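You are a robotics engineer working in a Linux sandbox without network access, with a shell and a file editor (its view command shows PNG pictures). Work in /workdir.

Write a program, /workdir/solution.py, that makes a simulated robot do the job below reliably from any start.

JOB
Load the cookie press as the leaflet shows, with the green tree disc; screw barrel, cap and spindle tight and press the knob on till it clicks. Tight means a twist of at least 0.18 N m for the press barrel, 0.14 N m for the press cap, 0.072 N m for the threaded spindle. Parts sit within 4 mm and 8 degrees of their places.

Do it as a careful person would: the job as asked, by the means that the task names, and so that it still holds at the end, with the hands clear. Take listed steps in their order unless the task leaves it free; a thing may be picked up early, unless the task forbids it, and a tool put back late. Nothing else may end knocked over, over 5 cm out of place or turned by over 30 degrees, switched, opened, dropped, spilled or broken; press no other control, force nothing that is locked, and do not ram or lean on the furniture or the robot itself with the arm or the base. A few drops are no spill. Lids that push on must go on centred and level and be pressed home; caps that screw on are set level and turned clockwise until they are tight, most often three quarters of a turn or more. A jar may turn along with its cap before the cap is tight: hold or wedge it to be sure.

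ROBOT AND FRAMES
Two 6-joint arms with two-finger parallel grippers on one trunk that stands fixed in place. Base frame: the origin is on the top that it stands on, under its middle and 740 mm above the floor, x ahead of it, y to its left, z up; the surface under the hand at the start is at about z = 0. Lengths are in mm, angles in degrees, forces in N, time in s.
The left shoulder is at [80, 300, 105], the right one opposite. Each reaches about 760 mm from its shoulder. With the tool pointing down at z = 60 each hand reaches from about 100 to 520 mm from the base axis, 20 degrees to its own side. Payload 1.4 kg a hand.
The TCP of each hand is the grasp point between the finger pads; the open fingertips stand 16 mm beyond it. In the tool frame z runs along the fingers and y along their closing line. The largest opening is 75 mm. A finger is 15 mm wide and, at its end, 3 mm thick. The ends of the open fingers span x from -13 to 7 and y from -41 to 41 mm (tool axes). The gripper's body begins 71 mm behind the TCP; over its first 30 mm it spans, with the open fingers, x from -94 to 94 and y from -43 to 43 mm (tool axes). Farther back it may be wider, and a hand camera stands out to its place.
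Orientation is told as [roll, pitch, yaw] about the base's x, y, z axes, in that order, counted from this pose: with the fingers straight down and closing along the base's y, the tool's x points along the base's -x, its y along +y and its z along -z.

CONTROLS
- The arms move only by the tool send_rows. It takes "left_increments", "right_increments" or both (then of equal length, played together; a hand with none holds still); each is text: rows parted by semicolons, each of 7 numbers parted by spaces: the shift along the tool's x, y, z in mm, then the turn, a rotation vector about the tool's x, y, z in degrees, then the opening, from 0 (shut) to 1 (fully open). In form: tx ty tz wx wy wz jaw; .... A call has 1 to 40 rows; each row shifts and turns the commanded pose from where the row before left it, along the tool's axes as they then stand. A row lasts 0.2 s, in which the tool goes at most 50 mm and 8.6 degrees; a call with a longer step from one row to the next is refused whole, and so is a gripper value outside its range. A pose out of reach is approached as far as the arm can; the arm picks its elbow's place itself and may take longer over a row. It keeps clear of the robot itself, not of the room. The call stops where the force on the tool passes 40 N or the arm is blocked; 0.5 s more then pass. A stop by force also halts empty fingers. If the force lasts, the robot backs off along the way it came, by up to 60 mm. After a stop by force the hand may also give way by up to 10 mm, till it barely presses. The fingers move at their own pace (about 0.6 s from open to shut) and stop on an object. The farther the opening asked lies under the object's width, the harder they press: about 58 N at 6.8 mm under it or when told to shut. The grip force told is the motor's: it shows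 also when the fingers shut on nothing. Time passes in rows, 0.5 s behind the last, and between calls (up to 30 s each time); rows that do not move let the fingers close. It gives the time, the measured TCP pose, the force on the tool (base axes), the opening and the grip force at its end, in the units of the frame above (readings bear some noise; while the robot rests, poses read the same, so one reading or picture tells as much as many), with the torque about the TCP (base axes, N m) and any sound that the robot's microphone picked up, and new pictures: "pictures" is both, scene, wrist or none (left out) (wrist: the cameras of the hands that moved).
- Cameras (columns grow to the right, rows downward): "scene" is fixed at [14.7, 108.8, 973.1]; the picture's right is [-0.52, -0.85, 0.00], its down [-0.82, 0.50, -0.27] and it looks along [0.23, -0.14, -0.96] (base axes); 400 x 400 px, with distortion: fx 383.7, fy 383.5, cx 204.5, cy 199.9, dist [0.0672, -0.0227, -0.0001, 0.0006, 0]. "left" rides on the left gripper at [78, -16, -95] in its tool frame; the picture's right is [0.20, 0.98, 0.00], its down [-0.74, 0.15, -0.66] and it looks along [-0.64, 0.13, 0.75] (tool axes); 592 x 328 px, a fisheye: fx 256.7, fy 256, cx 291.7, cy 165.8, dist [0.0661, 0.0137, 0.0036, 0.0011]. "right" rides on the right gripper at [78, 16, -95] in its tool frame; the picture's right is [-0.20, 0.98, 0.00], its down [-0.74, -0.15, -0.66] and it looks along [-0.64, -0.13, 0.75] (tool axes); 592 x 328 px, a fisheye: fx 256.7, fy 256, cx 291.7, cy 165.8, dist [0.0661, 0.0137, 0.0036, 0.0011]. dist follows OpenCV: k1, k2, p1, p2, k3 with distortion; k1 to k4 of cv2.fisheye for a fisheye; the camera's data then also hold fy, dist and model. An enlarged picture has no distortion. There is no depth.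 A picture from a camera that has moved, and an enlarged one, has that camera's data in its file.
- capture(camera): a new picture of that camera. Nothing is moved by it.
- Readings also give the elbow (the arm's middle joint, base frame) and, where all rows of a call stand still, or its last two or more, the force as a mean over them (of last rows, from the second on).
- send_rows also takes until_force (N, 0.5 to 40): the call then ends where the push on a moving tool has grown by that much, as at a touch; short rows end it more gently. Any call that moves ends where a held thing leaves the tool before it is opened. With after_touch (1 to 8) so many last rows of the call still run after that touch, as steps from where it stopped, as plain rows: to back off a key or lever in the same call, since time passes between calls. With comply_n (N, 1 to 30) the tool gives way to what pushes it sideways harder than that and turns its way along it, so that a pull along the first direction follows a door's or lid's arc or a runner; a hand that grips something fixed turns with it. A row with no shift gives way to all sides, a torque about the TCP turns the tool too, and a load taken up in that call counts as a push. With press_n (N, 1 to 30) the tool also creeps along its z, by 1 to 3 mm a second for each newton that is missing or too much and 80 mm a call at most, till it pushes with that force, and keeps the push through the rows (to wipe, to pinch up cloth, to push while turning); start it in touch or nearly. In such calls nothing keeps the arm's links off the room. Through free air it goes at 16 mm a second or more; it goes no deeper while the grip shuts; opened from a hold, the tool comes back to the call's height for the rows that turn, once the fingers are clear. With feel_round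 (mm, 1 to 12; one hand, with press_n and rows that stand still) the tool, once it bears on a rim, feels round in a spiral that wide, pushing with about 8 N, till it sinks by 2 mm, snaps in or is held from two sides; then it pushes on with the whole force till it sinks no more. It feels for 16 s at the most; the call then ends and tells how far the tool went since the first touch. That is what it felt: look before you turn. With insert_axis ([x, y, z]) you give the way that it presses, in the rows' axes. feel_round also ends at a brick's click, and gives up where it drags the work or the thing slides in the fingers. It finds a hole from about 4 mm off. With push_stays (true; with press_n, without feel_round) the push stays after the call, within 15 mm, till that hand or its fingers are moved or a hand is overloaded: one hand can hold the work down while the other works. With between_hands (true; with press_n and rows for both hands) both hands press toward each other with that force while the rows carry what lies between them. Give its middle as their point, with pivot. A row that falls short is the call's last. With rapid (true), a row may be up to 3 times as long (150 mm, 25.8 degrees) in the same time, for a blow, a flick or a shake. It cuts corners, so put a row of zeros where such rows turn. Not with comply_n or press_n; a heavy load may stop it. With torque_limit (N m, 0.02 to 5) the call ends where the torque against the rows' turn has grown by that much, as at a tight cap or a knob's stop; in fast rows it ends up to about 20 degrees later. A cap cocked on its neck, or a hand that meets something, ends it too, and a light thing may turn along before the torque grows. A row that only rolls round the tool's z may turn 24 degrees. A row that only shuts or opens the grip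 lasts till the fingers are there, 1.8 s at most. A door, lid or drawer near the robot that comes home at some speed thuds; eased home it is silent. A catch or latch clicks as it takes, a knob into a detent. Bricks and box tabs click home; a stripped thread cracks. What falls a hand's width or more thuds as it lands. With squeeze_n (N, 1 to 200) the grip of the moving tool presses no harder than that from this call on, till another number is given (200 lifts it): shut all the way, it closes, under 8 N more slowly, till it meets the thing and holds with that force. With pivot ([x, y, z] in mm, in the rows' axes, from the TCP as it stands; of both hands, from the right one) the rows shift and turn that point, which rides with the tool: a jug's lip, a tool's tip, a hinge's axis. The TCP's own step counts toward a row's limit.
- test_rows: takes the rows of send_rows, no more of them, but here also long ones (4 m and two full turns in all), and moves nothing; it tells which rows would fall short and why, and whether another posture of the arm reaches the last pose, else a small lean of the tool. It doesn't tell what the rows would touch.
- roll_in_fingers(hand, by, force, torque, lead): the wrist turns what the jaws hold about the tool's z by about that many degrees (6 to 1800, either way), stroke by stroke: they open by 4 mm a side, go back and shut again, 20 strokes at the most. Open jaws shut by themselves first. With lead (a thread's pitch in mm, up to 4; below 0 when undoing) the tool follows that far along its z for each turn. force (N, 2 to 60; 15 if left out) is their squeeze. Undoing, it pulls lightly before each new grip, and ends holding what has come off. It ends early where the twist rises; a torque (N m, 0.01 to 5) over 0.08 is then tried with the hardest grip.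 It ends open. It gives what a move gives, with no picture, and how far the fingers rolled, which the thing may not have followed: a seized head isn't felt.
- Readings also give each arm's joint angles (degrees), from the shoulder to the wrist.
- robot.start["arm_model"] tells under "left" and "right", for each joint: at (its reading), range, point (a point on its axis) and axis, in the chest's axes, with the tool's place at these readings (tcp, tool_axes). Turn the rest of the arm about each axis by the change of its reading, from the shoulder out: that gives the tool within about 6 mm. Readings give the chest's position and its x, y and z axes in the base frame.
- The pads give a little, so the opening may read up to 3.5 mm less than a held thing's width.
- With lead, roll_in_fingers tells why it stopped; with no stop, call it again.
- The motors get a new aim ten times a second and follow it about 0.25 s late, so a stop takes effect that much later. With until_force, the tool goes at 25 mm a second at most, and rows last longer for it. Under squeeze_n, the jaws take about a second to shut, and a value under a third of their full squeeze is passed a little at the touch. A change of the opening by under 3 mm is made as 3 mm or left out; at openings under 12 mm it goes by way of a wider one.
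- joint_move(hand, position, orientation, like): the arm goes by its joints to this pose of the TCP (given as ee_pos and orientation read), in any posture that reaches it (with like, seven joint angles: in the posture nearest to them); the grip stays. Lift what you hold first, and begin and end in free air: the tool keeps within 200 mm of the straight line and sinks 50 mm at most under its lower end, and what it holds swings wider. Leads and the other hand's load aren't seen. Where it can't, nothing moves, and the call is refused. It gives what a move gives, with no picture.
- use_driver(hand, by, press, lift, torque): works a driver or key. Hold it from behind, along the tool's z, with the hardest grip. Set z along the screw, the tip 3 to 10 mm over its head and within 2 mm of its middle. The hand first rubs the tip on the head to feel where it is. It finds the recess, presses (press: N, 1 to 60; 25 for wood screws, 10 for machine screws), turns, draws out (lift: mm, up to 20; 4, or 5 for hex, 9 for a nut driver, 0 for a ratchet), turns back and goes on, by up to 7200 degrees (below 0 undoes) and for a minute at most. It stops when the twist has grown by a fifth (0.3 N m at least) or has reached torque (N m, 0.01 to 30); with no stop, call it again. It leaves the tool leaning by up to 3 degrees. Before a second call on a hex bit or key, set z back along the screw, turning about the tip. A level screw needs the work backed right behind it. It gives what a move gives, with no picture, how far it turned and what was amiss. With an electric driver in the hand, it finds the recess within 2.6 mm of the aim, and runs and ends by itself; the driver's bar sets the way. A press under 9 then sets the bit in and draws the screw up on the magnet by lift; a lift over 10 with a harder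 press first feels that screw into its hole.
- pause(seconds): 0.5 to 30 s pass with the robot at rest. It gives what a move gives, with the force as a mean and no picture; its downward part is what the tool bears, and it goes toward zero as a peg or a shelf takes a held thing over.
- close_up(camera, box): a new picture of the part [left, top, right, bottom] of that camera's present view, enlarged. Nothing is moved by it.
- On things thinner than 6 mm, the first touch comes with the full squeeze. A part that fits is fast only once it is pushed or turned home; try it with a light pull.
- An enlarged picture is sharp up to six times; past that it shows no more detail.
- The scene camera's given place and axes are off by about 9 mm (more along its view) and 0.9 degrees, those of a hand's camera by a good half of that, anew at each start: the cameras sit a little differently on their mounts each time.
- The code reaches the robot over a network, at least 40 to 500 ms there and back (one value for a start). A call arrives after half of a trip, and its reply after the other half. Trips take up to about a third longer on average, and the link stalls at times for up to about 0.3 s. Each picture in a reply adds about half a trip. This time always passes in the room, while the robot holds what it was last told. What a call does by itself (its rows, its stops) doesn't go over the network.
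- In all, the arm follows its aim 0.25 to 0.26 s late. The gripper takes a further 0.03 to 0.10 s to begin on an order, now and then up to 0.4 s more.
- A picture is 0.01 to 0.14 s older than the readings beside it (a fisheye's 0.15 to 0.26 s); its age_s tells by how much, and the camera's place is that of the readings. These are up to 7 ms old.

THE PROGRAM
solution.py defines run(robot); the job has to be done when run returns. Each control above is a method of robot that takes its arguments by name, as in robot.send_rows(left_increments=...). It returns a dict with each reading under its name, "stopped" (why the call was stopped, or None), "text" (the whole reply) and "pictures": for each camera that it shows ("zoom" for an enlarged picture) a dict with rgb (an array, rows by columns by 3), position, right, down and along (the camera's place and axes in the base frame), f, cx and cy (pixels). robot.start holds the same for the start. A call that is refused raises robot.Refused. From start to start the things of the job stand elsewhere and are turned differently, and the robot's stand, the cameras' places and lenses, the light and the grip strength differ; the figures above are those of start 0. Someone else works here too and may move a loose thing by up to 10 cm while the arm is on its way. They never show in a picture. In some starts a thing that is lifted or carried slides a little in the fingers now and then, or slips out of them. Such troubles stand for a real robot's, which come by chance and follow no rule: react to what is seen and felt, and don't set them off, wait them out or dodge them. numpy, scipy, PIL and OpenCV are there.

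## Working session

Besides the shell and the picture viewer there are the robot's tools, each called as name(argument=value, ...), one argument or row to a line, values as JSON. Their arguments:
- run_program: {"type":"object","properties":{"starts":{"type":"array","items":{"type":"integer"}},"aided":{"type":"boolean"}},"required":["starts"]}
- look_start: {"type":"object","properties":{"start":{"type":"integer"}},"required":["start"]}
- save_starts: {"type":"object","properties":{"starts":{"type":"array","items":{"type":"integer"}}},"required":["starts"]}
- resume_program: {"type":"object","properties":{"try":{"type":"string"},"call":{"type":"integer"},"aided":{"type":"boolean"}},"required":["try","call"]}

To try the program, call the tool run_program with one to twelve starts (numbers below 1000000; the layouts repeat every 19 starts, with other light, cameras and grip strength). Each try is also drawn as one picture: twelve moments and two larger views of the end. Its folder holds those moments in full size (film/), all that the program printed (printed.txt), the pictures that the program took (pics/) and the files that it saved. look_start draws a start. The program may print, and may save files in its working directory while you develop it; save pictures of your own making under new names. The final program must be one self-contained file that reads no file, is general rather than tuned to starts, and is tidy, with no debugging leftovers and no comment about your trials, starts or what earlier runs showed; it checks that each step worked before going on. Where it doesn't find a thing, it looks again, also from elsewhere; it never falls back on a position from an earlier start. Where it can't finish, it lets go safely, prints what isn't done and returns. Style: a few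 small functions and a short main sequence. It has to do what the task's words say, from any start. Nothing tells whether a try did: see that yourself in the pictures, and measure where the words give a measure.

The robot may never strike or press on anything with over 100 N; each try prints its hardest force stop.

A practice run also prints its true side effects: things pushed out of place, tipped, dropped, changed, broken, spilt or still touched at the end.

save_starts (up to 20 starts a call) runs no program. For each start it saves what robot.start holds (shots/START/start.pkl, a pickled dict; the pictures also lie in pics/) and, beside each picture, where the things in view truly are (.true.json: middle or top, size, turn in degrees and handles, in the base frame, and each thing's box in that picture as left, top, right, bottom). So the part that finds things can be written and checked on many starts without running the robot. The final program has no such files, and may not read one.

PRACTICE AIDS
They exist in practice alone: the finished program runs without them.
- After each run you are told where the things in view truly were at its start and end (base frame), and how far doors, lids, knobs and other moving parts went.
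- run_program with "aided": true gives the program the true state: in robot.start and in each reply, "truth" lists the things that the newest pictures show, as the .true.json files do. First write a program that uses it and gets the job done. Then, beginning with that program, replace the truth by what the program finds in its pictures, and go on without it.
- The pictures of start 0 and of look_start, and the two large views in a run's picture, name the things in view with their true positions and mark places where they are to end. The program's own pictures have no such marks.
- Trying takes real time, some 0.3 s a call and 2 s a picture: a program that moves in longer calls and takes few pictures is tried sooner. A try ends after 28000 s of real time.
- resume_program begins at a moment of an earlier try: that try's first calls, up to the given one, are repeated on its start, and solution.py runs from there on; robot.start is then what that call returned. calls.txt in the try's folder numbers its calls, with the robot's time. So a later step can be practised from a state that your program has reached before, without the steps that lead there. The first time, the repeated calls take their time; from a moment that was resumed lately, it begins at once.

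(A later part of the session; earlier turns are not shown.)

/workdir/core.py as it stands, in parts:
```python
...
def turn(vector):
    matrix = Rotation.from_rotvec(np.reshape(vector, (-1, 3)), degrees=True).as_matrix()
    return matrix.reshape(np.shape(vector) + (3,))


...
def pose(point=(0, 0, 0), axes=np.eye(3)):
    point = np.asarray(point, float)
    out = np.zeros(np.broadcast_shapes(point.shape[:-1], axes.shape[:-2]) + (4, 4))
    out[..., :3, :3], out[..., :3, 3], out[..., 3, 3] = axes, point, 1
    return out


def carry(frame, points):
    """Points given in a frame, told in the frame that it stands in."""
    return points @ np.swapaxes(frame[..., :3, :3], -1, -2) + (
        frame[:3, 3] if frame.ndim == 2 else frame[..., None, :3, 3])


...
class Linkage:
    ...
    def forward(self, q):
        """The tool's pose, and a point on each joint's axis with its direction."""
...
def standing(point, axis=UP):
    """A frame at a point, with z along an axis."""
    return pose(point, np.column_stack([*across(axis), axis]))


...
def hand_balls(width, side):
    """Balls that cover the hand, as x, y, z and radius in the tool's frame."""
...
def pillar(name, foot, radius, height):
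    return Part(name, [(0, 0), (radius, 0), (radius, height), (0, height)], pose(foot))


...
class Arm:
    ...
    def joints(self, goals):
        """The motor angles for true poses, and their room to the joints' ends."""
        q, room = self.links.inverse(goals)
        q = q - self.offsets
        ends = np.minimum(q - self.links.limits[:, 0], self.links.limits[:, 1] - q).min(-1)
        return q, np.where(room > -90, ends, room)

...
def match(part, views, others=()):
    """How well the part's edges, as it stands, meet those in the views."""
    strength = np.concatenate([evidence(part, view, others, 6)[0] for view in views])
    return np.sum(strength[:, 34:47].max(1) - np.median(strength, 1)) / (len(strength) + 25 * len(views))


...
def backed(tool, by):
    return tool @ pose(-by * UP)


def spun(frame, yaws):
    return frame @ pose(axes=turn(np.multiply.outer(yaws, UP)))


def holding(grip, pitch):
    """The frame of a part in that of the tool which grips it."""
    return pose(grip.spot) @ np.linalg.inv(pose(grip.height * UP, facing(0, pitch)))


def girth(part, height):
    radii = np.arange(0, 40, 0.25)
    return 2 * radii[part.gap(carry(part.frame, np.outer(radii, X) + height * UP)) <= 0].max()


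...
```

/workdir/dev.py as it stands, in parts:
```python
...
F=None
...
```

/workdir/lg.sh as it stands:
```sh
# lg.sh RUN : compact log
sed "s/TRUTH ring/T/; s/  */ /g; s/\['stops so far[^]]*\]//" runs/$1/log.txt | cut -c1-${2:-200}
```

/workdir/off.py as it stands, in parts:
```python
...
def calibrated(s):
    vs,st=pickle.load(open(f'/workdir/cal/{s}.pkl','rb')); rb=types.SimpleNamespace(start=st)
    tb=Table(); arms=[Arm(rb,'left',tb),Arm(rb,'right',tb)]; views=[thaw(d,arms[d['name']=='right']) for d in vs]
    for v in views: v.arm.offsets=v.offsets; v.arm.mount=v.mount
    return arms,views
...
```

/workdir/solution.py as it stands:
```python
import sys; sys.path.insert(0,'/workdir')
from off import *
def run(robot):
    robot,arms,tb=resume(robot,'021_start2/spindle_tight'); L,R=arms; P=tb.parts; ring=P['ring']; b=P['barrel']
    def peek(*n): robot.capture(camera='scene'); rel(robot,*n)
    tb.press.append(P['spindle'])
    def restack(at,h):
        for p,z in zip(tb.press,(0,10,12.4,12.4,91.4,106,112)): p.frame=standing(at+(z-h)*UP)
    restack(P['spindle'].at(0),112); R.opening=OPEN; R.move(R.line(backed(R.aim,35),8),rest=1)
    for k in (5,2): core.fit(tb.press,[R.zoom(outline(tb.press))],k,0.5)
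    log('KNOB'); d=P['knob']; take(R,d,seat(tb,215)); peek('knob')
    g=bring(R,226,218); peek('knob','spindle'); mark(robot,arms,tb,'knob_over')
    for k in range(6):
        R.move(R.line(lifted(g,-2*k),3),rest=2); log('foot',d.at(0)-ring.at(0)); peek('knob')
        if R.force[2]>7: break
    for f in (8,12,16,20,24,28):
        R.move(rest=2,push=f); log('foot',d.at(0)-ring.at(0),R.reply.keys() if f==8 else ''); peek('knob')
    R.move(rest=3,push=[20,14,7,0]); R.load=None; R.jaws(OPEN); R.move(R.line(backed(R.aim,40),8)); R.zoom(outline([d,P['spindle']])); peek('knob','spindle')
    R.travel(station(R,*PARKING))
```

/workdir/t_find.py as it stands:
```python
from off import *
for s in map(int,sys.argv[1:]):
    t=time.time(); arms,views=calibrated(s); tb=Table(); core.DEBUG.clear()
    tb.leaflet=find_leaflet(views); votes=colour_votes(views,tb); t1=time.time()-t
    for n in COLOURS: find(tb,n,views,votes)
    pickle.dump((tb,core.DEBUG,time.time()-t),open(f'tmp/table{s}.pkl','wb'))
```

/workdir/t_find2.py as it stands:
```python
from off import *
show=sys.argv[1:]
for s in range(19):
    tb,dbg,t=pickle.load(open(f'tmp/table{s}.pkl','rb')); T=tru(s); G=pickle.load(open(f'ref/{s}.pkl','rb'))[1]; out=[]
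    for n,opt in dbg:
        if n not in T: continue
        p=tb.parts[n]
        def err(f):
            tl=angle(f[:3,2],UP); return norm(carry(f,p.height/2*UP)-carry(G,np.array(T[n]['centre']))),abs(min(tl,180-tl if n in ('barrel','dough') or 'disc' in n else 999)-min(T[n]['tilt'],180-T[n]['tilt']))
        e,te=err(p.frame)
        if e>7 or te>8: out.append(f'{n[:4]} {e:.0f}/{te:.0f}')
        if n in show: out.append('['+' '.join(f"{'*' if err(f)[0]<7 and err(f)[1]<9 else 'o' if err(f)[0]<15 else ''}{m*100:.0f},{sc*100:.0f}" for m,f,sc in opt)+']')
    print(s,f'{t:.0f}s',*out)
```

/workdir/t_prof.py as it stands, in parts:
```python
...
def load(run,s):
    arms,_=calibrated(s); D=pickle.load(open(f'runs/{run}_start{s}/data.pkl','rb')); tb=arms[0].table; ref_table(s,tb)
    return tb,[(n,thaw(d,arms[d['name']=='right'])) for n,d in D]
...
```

```bash
cd /workdir
cat > t_plan2.py <<'E'
from off import *
H=dict(disc=27,barrel=17,dough=60,piston=93,cap=110,spindle=128,knob=208); F=dict(disc=10,barrel=12,dough=12,piston=91,cap=106,spindle=112,knob=207)
FAM=dict(disc=([1.2],[12,20,4,28,-4,-12]),barrel=([68,52,85],[45,37,55,65,75,85,-45,-37,-55,-65,-75,-85]),dough=([70,62],[20,12,28,36,45,55,65,75,-45,-55,-65]),piston=([19.5],[12,20,28,4,36,-4,-12]),cap=([8],[12,20,28,4,36,-4,-12]),spindle=([89],[25,30,20,36]),knob=([9],[22,28,16,35,10,4,-4,-12,-20,-28]))
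def ease2(arm,tools,op,but):
    q,room=arm.joints(tools); tool,joints,_=arm.links.forward(q+arm.offsets); balls=hand_balls(op,arm.side); m=carry(tool,balls[:,:3])
    g=np.minimum(arm.table.gap(m,but),m[...,2]-BOARD+5*(balls[:,2]>-15))-balls[:,3]; g=np.where(balls[:,2]>-30,2*g+3,g).min(-1)
    fo=np.concatenate([joints[..., 2:, :], (joints[..., 2:5, :] + joints[..., 3:, :]) / 2], -2)
    return np.minimum(np.minimum(room,g),arm.table.gap(fo).min(-1)-45)
for s in map(int,sys.argv[2:]):
    arms,_=calibrated(s); tb=pickle.load(open(f'tmp/table{s}.pkl','rb'))[0]; P=tb.parts; ring=P['ring']; tb.press=[ring]
    for a in arms: a.table=tb
    for n in('disc','cross disc','star disc'): tb.fixtures.append(pillar('post',P[n].at(0)*[1,1,0],12,P[n].at(0)[2]))
    for n in H:
        p=P[n]
        if n in sys.argv[1]:
          for a in arms:
            out=[]
            for h in FAM[n][0][:1]:
              for k in FAM[n][1]:
                g=GRIPS[n]._replace(height=h); op=girth(p,h)+9; hold=np.linalg.inv(holding(g,k))
                w=ease2(a,spun(standing(ring.at(H[n])),YAWS)@hold,op,[p,*tb.press]).max()
                fr=[p.frame]+([p.frame@pose(p.height*UP,turn(180*X))] if n in('barrel','dough') else [])
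                T=np.concatenate([spun(f,YAWS)@hold for f in fr]); e=np.minimum(ease2(a,T,op,[p]),ease2(a,backed(T,45),op,[])+3).max()
                if e>-8: out.append(f'{k}:{e:.0f}/{w:.0f}')
            print(s,n,a.name[0],*out,flush=True)
        p.frame=standing(ring.at(F[n])); tb.press.append(p)
E
export OMP_NUM_THREADS=1; (python t_plan2.py barrel 0 5 4 11 14; python t_plan2.py dough 3 6) > tmp/a.txt & python t_plan2.py knob 0 10 9 13 17 18 1 > tmp/b.txt; wait; cat tmp/a.txt tmp/b.txt
```

```text
0 barrel l 55:-3/25 65:-2/24 75:-4/1 85:-6/-20 -85:-7/-8
0 barrel r 55:-6/25 65:-7/24 -85:-8/-16
5 barrel l 55:-7/25 65:-0/25 75:8/3 85:18/-19 -45:-5/25 -55:2/25 -65:4/19 -75:8/6 -85:14/-11
5 barrel r 55:-7/25 65:-1/25 75:-4/3 85:-6/-19 -45:-0/25 -37:-5/25 -55:2/23 -65:4/3 -75:8/-13 -85:11/-17
4 barrel l 55:4/25 65:10/25 75:10/2 85:12/-19 -45:5/25 -55:9/25 -65:9/25 -75:11/10 -85:12/-7
4 barrel r -45:9/25 -37:-6/25 -55:9/25 -65:10/21 -75:11/10 -85:6/-7
11 barrel l 55:-0/25 65:9/25 75:9/2 85:11/-19 -45:7/25 -55:7/25 -65:10/15 -75:9/-1 -85:11/-13
11 barrel r -45:1/25 -37:-6/25 -55:13/25 -65:13/22 -75:14/9 -85:14/-15
14 barrel l 45:-6/25 55:9/25 65:14/20 75:10/-3 85:10/-25 -45:15/16 -37:0/19 -55:17/11 -65:14/8 -75:9/-2 -85:11/-12
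14 barrel r -45:7/25 -37:-7/25 -55:7/25 -65:7/20 -75:8/5 -85:10/-13
3 dough l -45:5/24 -55:9/25 -65:10/22
3 dough r 55:-0/25 65:4/25 75:-1/25 -45:-1/25 -55:-6/25
6 dough l 55:-0/25 65:16/25 75:25/25 -55:-6/25 -65:-4/25
6 dough r 65:12/25 75:25/25 -55:-5/25 -65:2/24
0 knob l
0 knob r -20:-4/3 -28:-1/7
10 knob l
10 knob r 22:7/13 28:6/20 16:8/7 35:1/25 10:12/-0 4:19/-7 -4:21/-6 -12:21/-1 -20:22/4 -28:20/7
9 knob l 22:24/13 28:23/20 16:24/5 35:23/25 10:20/-2 4:9/-10 -4:15/-6 -12:18/-0 -20:11/4 -28:11/7
9 knob r 22:24/9 28:24/17 16:25/0 35:23/25 10:25/-10 4:25/-19 -4:23/-11 -12:23/-4 -20:24/1 -28:24/7
13 knob l 22:-4/8 28:6/18 16:-5/-3 35:7/25 -20:-7/2 -28:5/7
13 knob r 22:-4/13 28:-3/22 16:-5/5 35:-7/25 10:-4/-4 4:5/-13 -4:13/-6 -12:14/-1 -20:15/5 -28:16/10
17 knob l 22:22/7 28:21/14 16:22/-1 35:21/23 10:5/-9 4:-4/-18 -4:4/-12 -12:12/-5 -20:9/-0 -28:9/5
17 knob r 22:21/9 28:21/17 16:22/0 35:20/25 10:23/-9 4:23/-18 -4:24/-11 -12:23/-4 -20:23/2 -28:23/6
18 knob l 35:8/25
18 knob r 22:14/9 28:13/16 16:16/3 35:7/23 10:23/-3 4:22/-10 -4:21/-9 -12:19/-4 -20:18/0 -28:18/4
1 knob l
1 knob r 22:15/10 28:14/16 16:16/5 35:14/22 10:17/-1 4:18/-6 -4:18/-8 -12:18/-4 -20:17/1 -28:17/4
```

```bash
cd /workdir; cat > t_plan3.py <<'E'
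from off import *
def parts(arm,tools,op,but):
    q,room=arm.joints(tools); tool,joints,_=arm.links.forward(q+arm.offsets); balls=hand_balls(op,arm.side); m=carry(tool,balls[:,:3])
    g=arm.table.gap(m,but)-balls[:,3]; fl=m[...,2]-BOARD-balls[:,3]; tip=balls[:,2]>-30
    fo=np.concatenate([joints[..., 2:, :], (joints[..., 2:5, :] + joints[..., 3:, :]) / 2], -2)
    return np.c_[room,2*g[:,tip].min(-1)+3,g[:,~tip].min(-1),fl[:,~tip].min(-1),arm.table.gap(fo).min(-1)-45],q
s=0; arms,_=calibrated(s); tb=pickle.load(open(f'tmp/table{s}.pkl','rb'))[0]; P=tb.parts
for a in arms: a.table=tb
print(arms[0].links.limits.T)
p=P['barrel']; print('barrel gap to leaflet',tb.gap(np.array([p.at(h) for h in (0,50,105)]),[p])-23.4)
for n,ks,hs in(('barrel',(55,65,-55,-65,-45),(68,88)),('knob',(-20,-28,-36,-45,-55,28,45),(9,))):
  p=P[n]
  for a in arms:
   for h in hs:
    for k in ks:
        g=GRIPS[n]._replace(height=h); op=girth(p,h)+8; hold=np.linalg.inv(holding(g,k))
        fr=[p.frame]+([p.frame@pose(p.height*UP,turn(180*X))] if n in('barrel','dough') else [])
        T=np.concatenate([spun(f,YAWS)@hold for f in fr]); E,q=parts(a,T,op,[p]); i=E.min(1).argmax()
        w=parts(a,spun(standing(P['ring'].at(208)),YAWS)@hold,op,[p])[0].min(1).max()
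        if E[i].min()>-30: print(n,a.name[0],h,k,np.round(E[i]),'q',np.round(q[i]),'axis',np.round(T[i,:3,2],1),round(w) if n=='knob' else '')
E
OMP_NUM_THREADS=1 python t_plan3.py
```

```text
[[-148.  -88.    2.  -88.    2. -118.]
 [ 173.  118.  175.   88.  178.  118.]]
barrel gap to leaflet [0.55 2.47 4.59]
barrel l 68 55 [ 9.  1. -1. -3. 16.] q [ 16.  13. 133.   8.  62. 109.] axis [ 0.3 -0.6 -0.8] 
barrel l 68 65 [22.  6. 13.  3. 25.] q [ 53.  45.  77.  66. 129. -26.] axis [ 0.5  0.4 -0.8] 
barrel l 68 -55 [32.  4. 18.  6. 21.] q [ 33.   3. 143. -11.  79. -61.] axis [ 0.5 -0.6 -0.7] 
barrel l 68 -65 [37.  5. 13.  9. 25.] q [ 38.   4. 138.  -3.  91. -58.] axis [ 0.5 -0.4 -0.7] 
barrel l 68 -45 [38. -3. 19. -2. 24.] q [ 25.   6. 137.  -2.  60. -61.] axis [ 0.3 -0.7 -0.6] 
barrel l 88 55 [13.  3.  0. -3. 20.] q [ 12.  12. 134.  10.  60. 105.] axis [ 0.3 -0.6 -0.8] 
barrel l 88 65 [10.  4. 10.  6.  7.] q [ 17.   7. 137.   8.  74. 108.] axis [ 0.4 -0.4 -0.8] 
barrel l 88 -55 [30.  6. 13.  6.  9.] q [ 29.   1. 145. -11.  76. -64.] axis [ 0.5 -0.6 -0.7] 
barrel l 88 -65 [35.  6. 13.  9. 25.] q [ 35.   2. 140.  -3.  89. -60.] axis [ 0.5 -0.4 -0.7] 
barrel l 88 -45 [37. -2. 15. -2. 17.] q [ 21.   4. 138.   0.  58. -64.] axis [ 0.3 -0.7 -0.6] 
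barrel r 68 55 [-5.  4. -5. -6. 25.] q [ 39.  22. 123.  -5.  75. 123.] axis [ 0.3  0.6 -0.8] 
barrel r 68 65 [-4. 10. 18. -2. 25.] q [ 45.  19. 126.  -9.  93. 122.] axis [ 0.5  0.4 -0.7] 
barrel r 68 -55 [51.  7. 33.  2. 25.] q [ 54.  20. 124. -17.  94. -56.] axis [ 0.5  0.6 -0.6] 
barrel r 68 -65 [59.  7. 34.  4. 25.] q [ 57.  23. 116.  -6. 105. -52.] axis [ 0.6  0.4 -0.7] 
barrel r 68 -45 [53. -1. 20. -2. 25.] q [ 47.  19. 122. -13.  75. -52.] axis [ 0.3  0.7 -0.6] 
barrel r 88 55 [-3.  3. -5. -5. 25.] q [ 37.  20. 125.  -5.  73. 121.] axis [ 0.3  0.6 -0.8] 
barrel r 88 65 [-2.  9. 17. -2. 25.] q [ 43.  17. 130. -10.  91. 120.] axis [ 0.5  0.4 -0.7] 
barrel r 88 -55 [47.  5. 33.  2. 25.] q [ 52.  17. 128. -19.  93. -57.] axis [ 0.5  0.6 -0.6] 
barrel r 88 -65 [54.  5. 34.  5. 25.] q [ 56.  20. 121.  -7. 103. -54.] axis [ 0.6  0.4 -0.7] 
barrel r 88 -45 [49. -3. 19. -2. 25.] q [ 45.  17. 126. -14.  74. -54.] axis [ 0.3  0.7 -0.6] 
knob l 9 -20 [-18.  33. -19.  28.  25.] q [ 79.  40.  77.  45.  95. 136.] axis [ 0.1 -0.3 -0.9] 1
knob l 9 -28 [-10.  38. -14.  24.  25.] q [ 75.  39.  81.  38.  86. 128.] axis [ 0.  -0.4 -0.9] 5
knob l 9 -36 [-9. 38. -9. 17. 25.] q [ 73.  37.  89.  28.  79. 127.] axis [-0.1 -0.5 -0.9] 9
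knob l 9 -45 [-1. 43.  3.  7. 25.] q [ 70.  40.  88.  26.  67. 119.] axis [-0.2 -0.5 -0.8] 14
knob l 9 -55 [-1. 43. -5. -9. 23.] q [ 67.  41.  93.  15.  57. 119.] axis [-0.3 -0.6 -0.7] 16
knob l 9 45 [59. 35. -1. 30. 25.] q [ 79.  40.  78.  29.  75. -47.] axis [-0.2 -0.6 -0.8] 25
knob r 9 -20 [26.  9. -4. 43. 21.] q [ 11. -32. 149.  61.  85.  26.] axis [-0.   0.1 -1. ] 3
knob r 9 -28 [26.  3. -1. 35. 25.] q [ -2. -25. 149.  62.  78.  23.] axis [-0.1  0.2 -1. ] 7
knob r 9 -36 [26.  3. -1. 27. 25.] q [-10. -16. 147.  62.  73.  19.] axis [-0.2  0.3 -0.9] 11
knob r 9 -45 [23. 11.  5. 23. 15.] q [ -2.  -2. 141.  65.  75.  14.] axis [-0.4  0.3 -0.9] 14
knob r 9 -55 [21. 11.  5.  7.  5.] q [ -4.   9. 137.  67.  73.  10.] axis [-0.5  0.3 -0.8] 17
```

```bash
cd /workdir; cat runs/0*/log.txt | grep -o "\['.*\]$" | sed "s/[-0-9.]\+/N/g" | cut -c1-260 | sort | uniq -c | sort -rn | head -14; grep -h "TWISTS" runs/01[79]*/log.txt runs/02[01]*/log.txt | cut -c1-120; grep -h "fit " runs/01[89]*/log.txt runs/022*/log.txt| cut -c1-110 | head -40
```

```text
    104 ['stops so far: N, the hardest at N N']
      1 ['stops so far: N, the hardest at N N', 'stopped in row N (right hand): the force on the tool passed its limit at N N (the readings are from after the stop); the commanded pose is now the measured one']
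      1 ['stops so far: N, the hardest at N N', 'stopped in row N (left hand): the force on the tool passed its limit at N N (the readings are from after the stop); the commanded pose is now the measured one']
      1 ['heard: snap']
TWISTS 8 [0.07 0.12 0.12 0.1 ] -0.06
TWISTS 20 [0.1  0.13 0.13 0.11] -0.09
TWISTS 26 [0.09 0.13 0.11 0.13] -0.09
TWISTS 26 [0.1  0.13 0.3  0.37] -0.06
TWISTS 26 [0.32 0.34 0.36 0.27] -0.04
TWISTS 6 [0.09 0.1  0.1  0.12] 0
TWISTS 8 [0.1  0.12 0.1  0.11] -0.06
TWISTS 14 [0.11 0.14 0.09 0.08] -0.09
TWISTS 14 [0.11 0.12 0.07 0.12] -0.08
TWISTS 14 [0.1  0.07 0.14 0.08] -0.1
TWISTS 14 [0.07 0.1  0.12 0.12] -0.06
TWISTS 14 [0.14 0.1  0.13 0.12] -0.06
TWISTS 14 [0.12 0.11 0.08 0.08] -0.13
TWISTS 14 [0.12 0.1  0.09 0.08] -0.08
TWISTS 14 [0.12 0.12 0.14 0.09] -0.07
TWISTS 16 [0.12 0.1  0.05 0.08] -0.05
TWISTS 16 [0.12 0.13 0.16 0.11] -0.06
TWISTS 16 [0.11 0.14 0.12 0.1 ] -0.06
TWISTS 16 [0.09 0.12 0.07 0.12] -0.07
TWISTS 16 [0.16 0.18 0.22 0.26] -0.1
  fit f138_01_ring 0.38 at [232.3 -34.1   3.1] moved [-1.5  1.8  0.8] tilt 0.8 by 0.2
  fit f140_02_dough 0.6 at [338.8 191.9   9.1] moved [2.1 0.6 0.1] tilt 0.3 by 0.3
  fit f146_03_dough 0.34 at [335.9 189.6  69.1] moved [-0.1 -2.5 -0.2] tilt 1.2 by 0.5
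  fit f150_04_dough 0.32 at [229.6 -29.3 125.6] moved [-0.5  0.3 -3.1] tilt 4.6 by 4.5
  fit f150_05_ring 0.48 at [233.4 -35.6   3. ] moved [ 1.1 -1.4 -0.1] tilt 1.2 by 0.4
  fit f152_06_dough 0.39 at [228.9 -27.7 129.5] moved [-3.3  3.   1.2] tilt 2.9 by 2.6
  fit f152_07_ring 0.52 at [233.7 -36.9   2.9] moved [ 0.3 -1.4 -0.1] tilt 1.3 by 0.1
  fit f165_08_piston 0.66 at [ 178.7 -141.1   10. ] moved [ 0.9  2.8 -4.5] tilt 0.3 by 0.3
  fit f173_09_piston 0.69 at [ 184.2 -138.    56.4] moved [3.8 0.5 0.5] tilt 0.9 by 0.8
  fit f178_10_piston 0.66 at [235.8 -34.6 129.5] moved [ 0. -0. -0.] tilt 0.1 by 0.0
  fit f178_11_ring 0.46 at [236.1 -32.4   1.6] moved [ 2.4  4.6 -1.3] tilt 1.4 by 0.2
  fit f180_12_piston 0.68 at [238.4 -30.7 128.2] moved [ 0. -0. -0.] tilt 0.1 by 0.0
  fit f180_13_ring 0.5 at [235.8 -32.4   1.6] moved [-0.2 -0.  -0.1] tilt 1.4 by 0.1
  fit f188_14_ring 0.49 at [234.3 -34.5   1.2] moved [-1.5 -2.2 -0.4] tilt 1.4 by 0.0
  fit f190_15_cap 0.65 at [ 347.  -189.4    9.3] moved [ 2.1  2.4 -1.2] tilt 0.3 by 0.3
  fit f197_16_cap 0.77 at [ 346.4 -190.    55.4] moved [ 1.1  0.2 -0.7] tilt 0.7 by 0.4
  fit f201_17_cap 0.77 at [236.8 -33.2 127.3] moved [ 0.1  0.2 -0.1] tilt 0.2 by 0.3
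  fit f201_18_ring 0.52 at [236.1 -31.8  -1.7] moved [ 1.8  2.7 -2.9] tilt 1.5 by 0.1
  fit f203_19_cap 0.77 at [238.9 -31.3 125.1] moved [ 0.1  0.1 -0.1] tilt 0.2 by 0.0
  fit f203_20_ring 0.63 at [236.  -32.2   0.9] moved [-0.1 -0.4  2.6] tilt 1.5 by 0.0
  fit f215_01_cap 0.73 at [236.6 -33.1 112.3] moved [-0.8 -0.1  0.4] tilt 0.5 by 0.5
  fit f228_02_cap 0.75 at [234.  -36.1 111.5] moved [-2.6 -3.1 -0.8] tilt 0.7 by 0.3
  fit f240_03_cap 0.74 at [233.6 -36.8 109.7] moved [-0.3 -0.6 -1.8] tilt 1.0 by 0.3
  fit f252_04_cap 0.74 at [233.2 -36.4 108.3] moved [-0.3  0.3 -1.4] tilt 1.1 by 0.1
  fit f265_05_cap 0.73 at [232.3 -36.4 108.2] moved [-1.  -0.  -0.2] tilt 1.1 by 0.1
  fit f277_06_ring 0.06 at [236.  -30.5  10. ] moved [-0.   1.7  9.1] tilt 1.5 by 0.0
  fit f279_07_spindle 0.38 at [ 317.4 -257.7    9.7] moved [ 2.5 -1.7  0.4] tilt 0.6 by 0.6
  fit f286_08_spindle 0.43 at [ 316.4 -257.5   59.3] moved [-1.1  1.4 -0.2] tilt 0.5 by 0.6
  fit f290_09_spindle 0.43 at [238.1 -30.7 147. ] moved [-0.1  0.6 -0.4] tilt 0.9 by 0.5
  fit f290_10_ring 0.1 at [231.8 -28.   11.3] moved [-4.1  2.5  1.3] tilt 1.5 by 0.0
  fit f292_11_spindle 0.42 at [234.9 -29.1 148.1] moved [-0.   0.2 -0.1] tilt 0.8 by 0.1
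  fit f292_12_ring 0.1 at [227.  -23.2  10.8] moved [-4.8  4.8 -0.5] tilt 1.4 by 0.0
  fit f489_01_ring 0.52 at [202.3 -63.6   3. ] moved [-4.5  1.3  0.8] tilt 0.2 by 0.2
  fit f490_02_ring 0.48 at [202.5 -62.3   2.6] moved [ 0.2  1.2 -0.4] tilt 0.3 by 0.1
  fit f492_03_knob 0.7 at [ 236.3 -222.    10.1] moved [ 2.5  0.1 -2.8] tilt 0.2 by 0.2
  fit f499_04_knob 0.81 at [ 235.9 -220.9   56.1] moved [-0.3 -0.4  0.5] tilt 0.6 by 0.2
  fit f503_05_knob 0.77 at [201.6 -63.8 237.9] moved [ 0.1  0.  -0. ] tilt 0.2 by 0.2
  fit f503_06_ring 0.64 at [203.7 -62.1   1.4] moved [ 1.2  0.2 -1.2] tilt 0.3 by 0.0
  fit f505_07_knob 0.77 at [202.2 -63.1 237.6] moved [-0.1 -0.1 -0. ] tilt 0.1 by 0.1
  fit f505_08_ring 0.66 at [203.8 -61.7   1.6] moved [0.1 0.4 0.2] tilt 0.4 by 0.0
```

```bash
cd /workdir; sh lg.sh 022_start2 170 | tail -32; grep -n "release\|bring\|take(" runs/018_start2/solution.py runs/016_start2/solution.py | cut -c1-260
```

```text
 #516 756.4 r n3 [200.5, -50.1, 239.4] [0.4, -32.0, 61.3] F [1.87, 3.74, 4.06] [-0.09, 0.03, -0.08] w 42.2 58.3 
foot [ 0.83 -0.27 212.21]
 T [207. -59. 11.] 16.0 0 knob [ 0. 0. 222.] yaw 23.0 tilt 1
 #518 757.7 r n3 [200.8, -50.5, 237.5] [0.4, -32.0, 61.2] F [1.58, 3.36, 4.25] [-0.09, -0.03, -0.11] w 42.2 57.6 
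foot [ 1.1 -0.69 210.31]
 T [207. -59. 11.] 16.0 0 knob [ 0. 0. 220.] yaw 23.0 tilt 1
 #520 758.9 r n3 [201.3, -50.4, 236.8] [0.5, -32.2, 61.2] F [1.49, 3.14, 5.63] [-0.12, 0.03, -0.06] w 42.2 57.8 
foot [ 1.59 -0.5 209.57]
 T [207. -59. 11.] 16.0 0 knob [ 0. 0. 220.] yaw 23.0 tilt 1
 #522 760.1 r n3 [199.9, -50.3, 235.8] [0.6, -32.0, 61.2] F [0.07, 0.72, 8.62] [-0.05, 0.08, -0.1] w 42.2 57.6 
foot [ 0.16 -0.44 208.61] dict_keys(['stopped', 'text', 'clock', 'left_ee_pos', 'left_orientation', 'left_force', 'left_mean force', 'left_moment', 'left_grip_width', 'le
 T [207. -59. 11.] 16.0 0 knob [ 0. 0. 219.] yaw 23.0 tilt 1
 #524 761.4 r n3 [199.1, -51.3, 235.2] [0.7, -32.0, 61.2] F [1.57, 1.98, 12.54] [-0.06, 0.12, -0.07] w 42.2 58.0 
foot [ -0.7 -1.4 208.01] 
 T [207. -59. 11.] 16.0 0 knob [ 0. 0. 219.] yaw 23.0 tilt 1
 #526 762.6 r n3 [199.1, -52.7, 234.4] [1.0, -31.6, 61.0] F [-1.55, 0.01, 12.2] [-0.03, 0.03, -0.07] w 42.2 58.1 
foot [ -0.97 -2.86 207.28] 
 T [207. -59. 11.] 16.0 0 knob [ 0. 0. 219.] yaw 23.0 tilt 1
 #528 763.9 r n3 [197.4, -52.3, 233.7] [0.9, -31.2, 61.3] F [0.59, -0.29, 14.19] [0.09, 0.05, 0.05] w 42.2 58.0 
foot [ -2.65 -2.61 206.65] 
 T [207. -59. 11.] 16.0 0 knob [ -1. -1. 219.] yaw 23.0 tilt 1
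 #530 765.1 r n3 [196.6, -52.9, 231.0] [1.1, -30.7, 61.2] F [1.45, 1.91, 17.55] [0.05, 0.06, -0.01] w 42.2 57.7 ['heard: snap']
foot [ -3.64 -3.34 204.04] 
 T [207. -59. 11.] 16.0 0 knob [ -1. -1. 218.] yaw 23.0 tilt 1
 #532 766.4 r n3 [196.1, -53.8, 228.7] [1.2, -30.1, 61.1] F [0.81, 1.71, 16.9] [0.23, -0.05, -0.01] w 42.2 57.9 
foot [ -4.33 -4.43 201.85] 
 T [207. -59. 11.] 16.0 1 knob [ -2. -2. 218.] yaw 23.0 tilt 1
 #534 767.8 r n4 [199.8, -51.5, 235.8] [0.8, -32.1, 61.1] F [1.4, 2.8, 4.1] [-0.17, 0.16, -0.03] w 42.2 58.3 
 #535 769.2 r n3 [200.0, -51.7, 235.8] [0.7, -32.4, 61.2] F [1.18, 3.32, 4.29] [-0.02, 0.08, -0.06] w 75.0 0.1 
 #536 771.0 r n6 [191.5, -65.9, 271.0] [0.7, -32.7, 61.3] F [-1.8, -1.0, -5.3] [0.09, -0.02, -0.04] w 75.0 0.0 
 T [207. -59. 11.] 16.0 0 knob [ 0. 0. 218.] yaw 23.0 tilt 0 spindle [ 0. 0. 166.] yaw -61.0 tilt 0
 #539 774.6 r n14 [243.4, -338.4, 212.9] [-0.1, -23.6, -4.1] F [0.89, 0.21, 0.8] [0.06, -0.08, -0.07] w 75.0 0.0 
runs/018_start2/solution.py:7:    log('DOUGH'); d=P['dough']; take(L,d,seat(tb,55),60); peek('dough')
runs/018_start2/solution.py:8:    g=bring(L,117,54); peek('dough'); L.move(L.line(g,8),rest=1); peek('dough'); release(L,8,25); d.frame=seat(tb,12.4); tb.press.append(d); peek('dough'); L.zoom(outline([b]))
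runs/018_start2/solution.py:10:    log('PISTON'); d=P['piston']; take(R,d,seat(tb,95)); peek('piston')
runs/018_start2/solution.py:11:    g=bring(R,117,93); peek('piston'); R.move(R.line(g,5),rest=1); peek('piston'); release(R,5,30); d.frame=seat(tb,91.4); tb.press.append(d); peek('piston'); find_press(R,R.zoom(outline([d])))
runs/018_start2/solution.py:13:    log('CAP'); d=P['cap']; take(R,d,seat(tb,115)); peek('cap')
runs/018_start2/solution.py:14:    g=bring(R,117,108); peek('cap'); R.move(R.line(g,3),rest=2); log('foot',d.at(0)-ring.at(0)); peek('cap')
runs/016_start2/solution.py:11:    log('DISC'); d=P['disc']; take(L,d,seat(25)()); log('hold',L.hold[:3,3],L.hold[:3,2])
runs/016_start2/solution.py:12:    bring(L,seat(22),best(L,25),[ring],10)
runs/016_start2/solution.py:14:    release(L); d.frame=seat(10)(); tb.press.append(d); core.fit([ring,d],[L.zoom(outline([ring]))],1.5,0.2); peek('disc')
runs/016_start2/solution.py:15:    log('BARREL'); b=P['barrel']; take(L,b,seat(20)(),60); log('hold',L.hold[:3,3],L.hold[:3,2])
```

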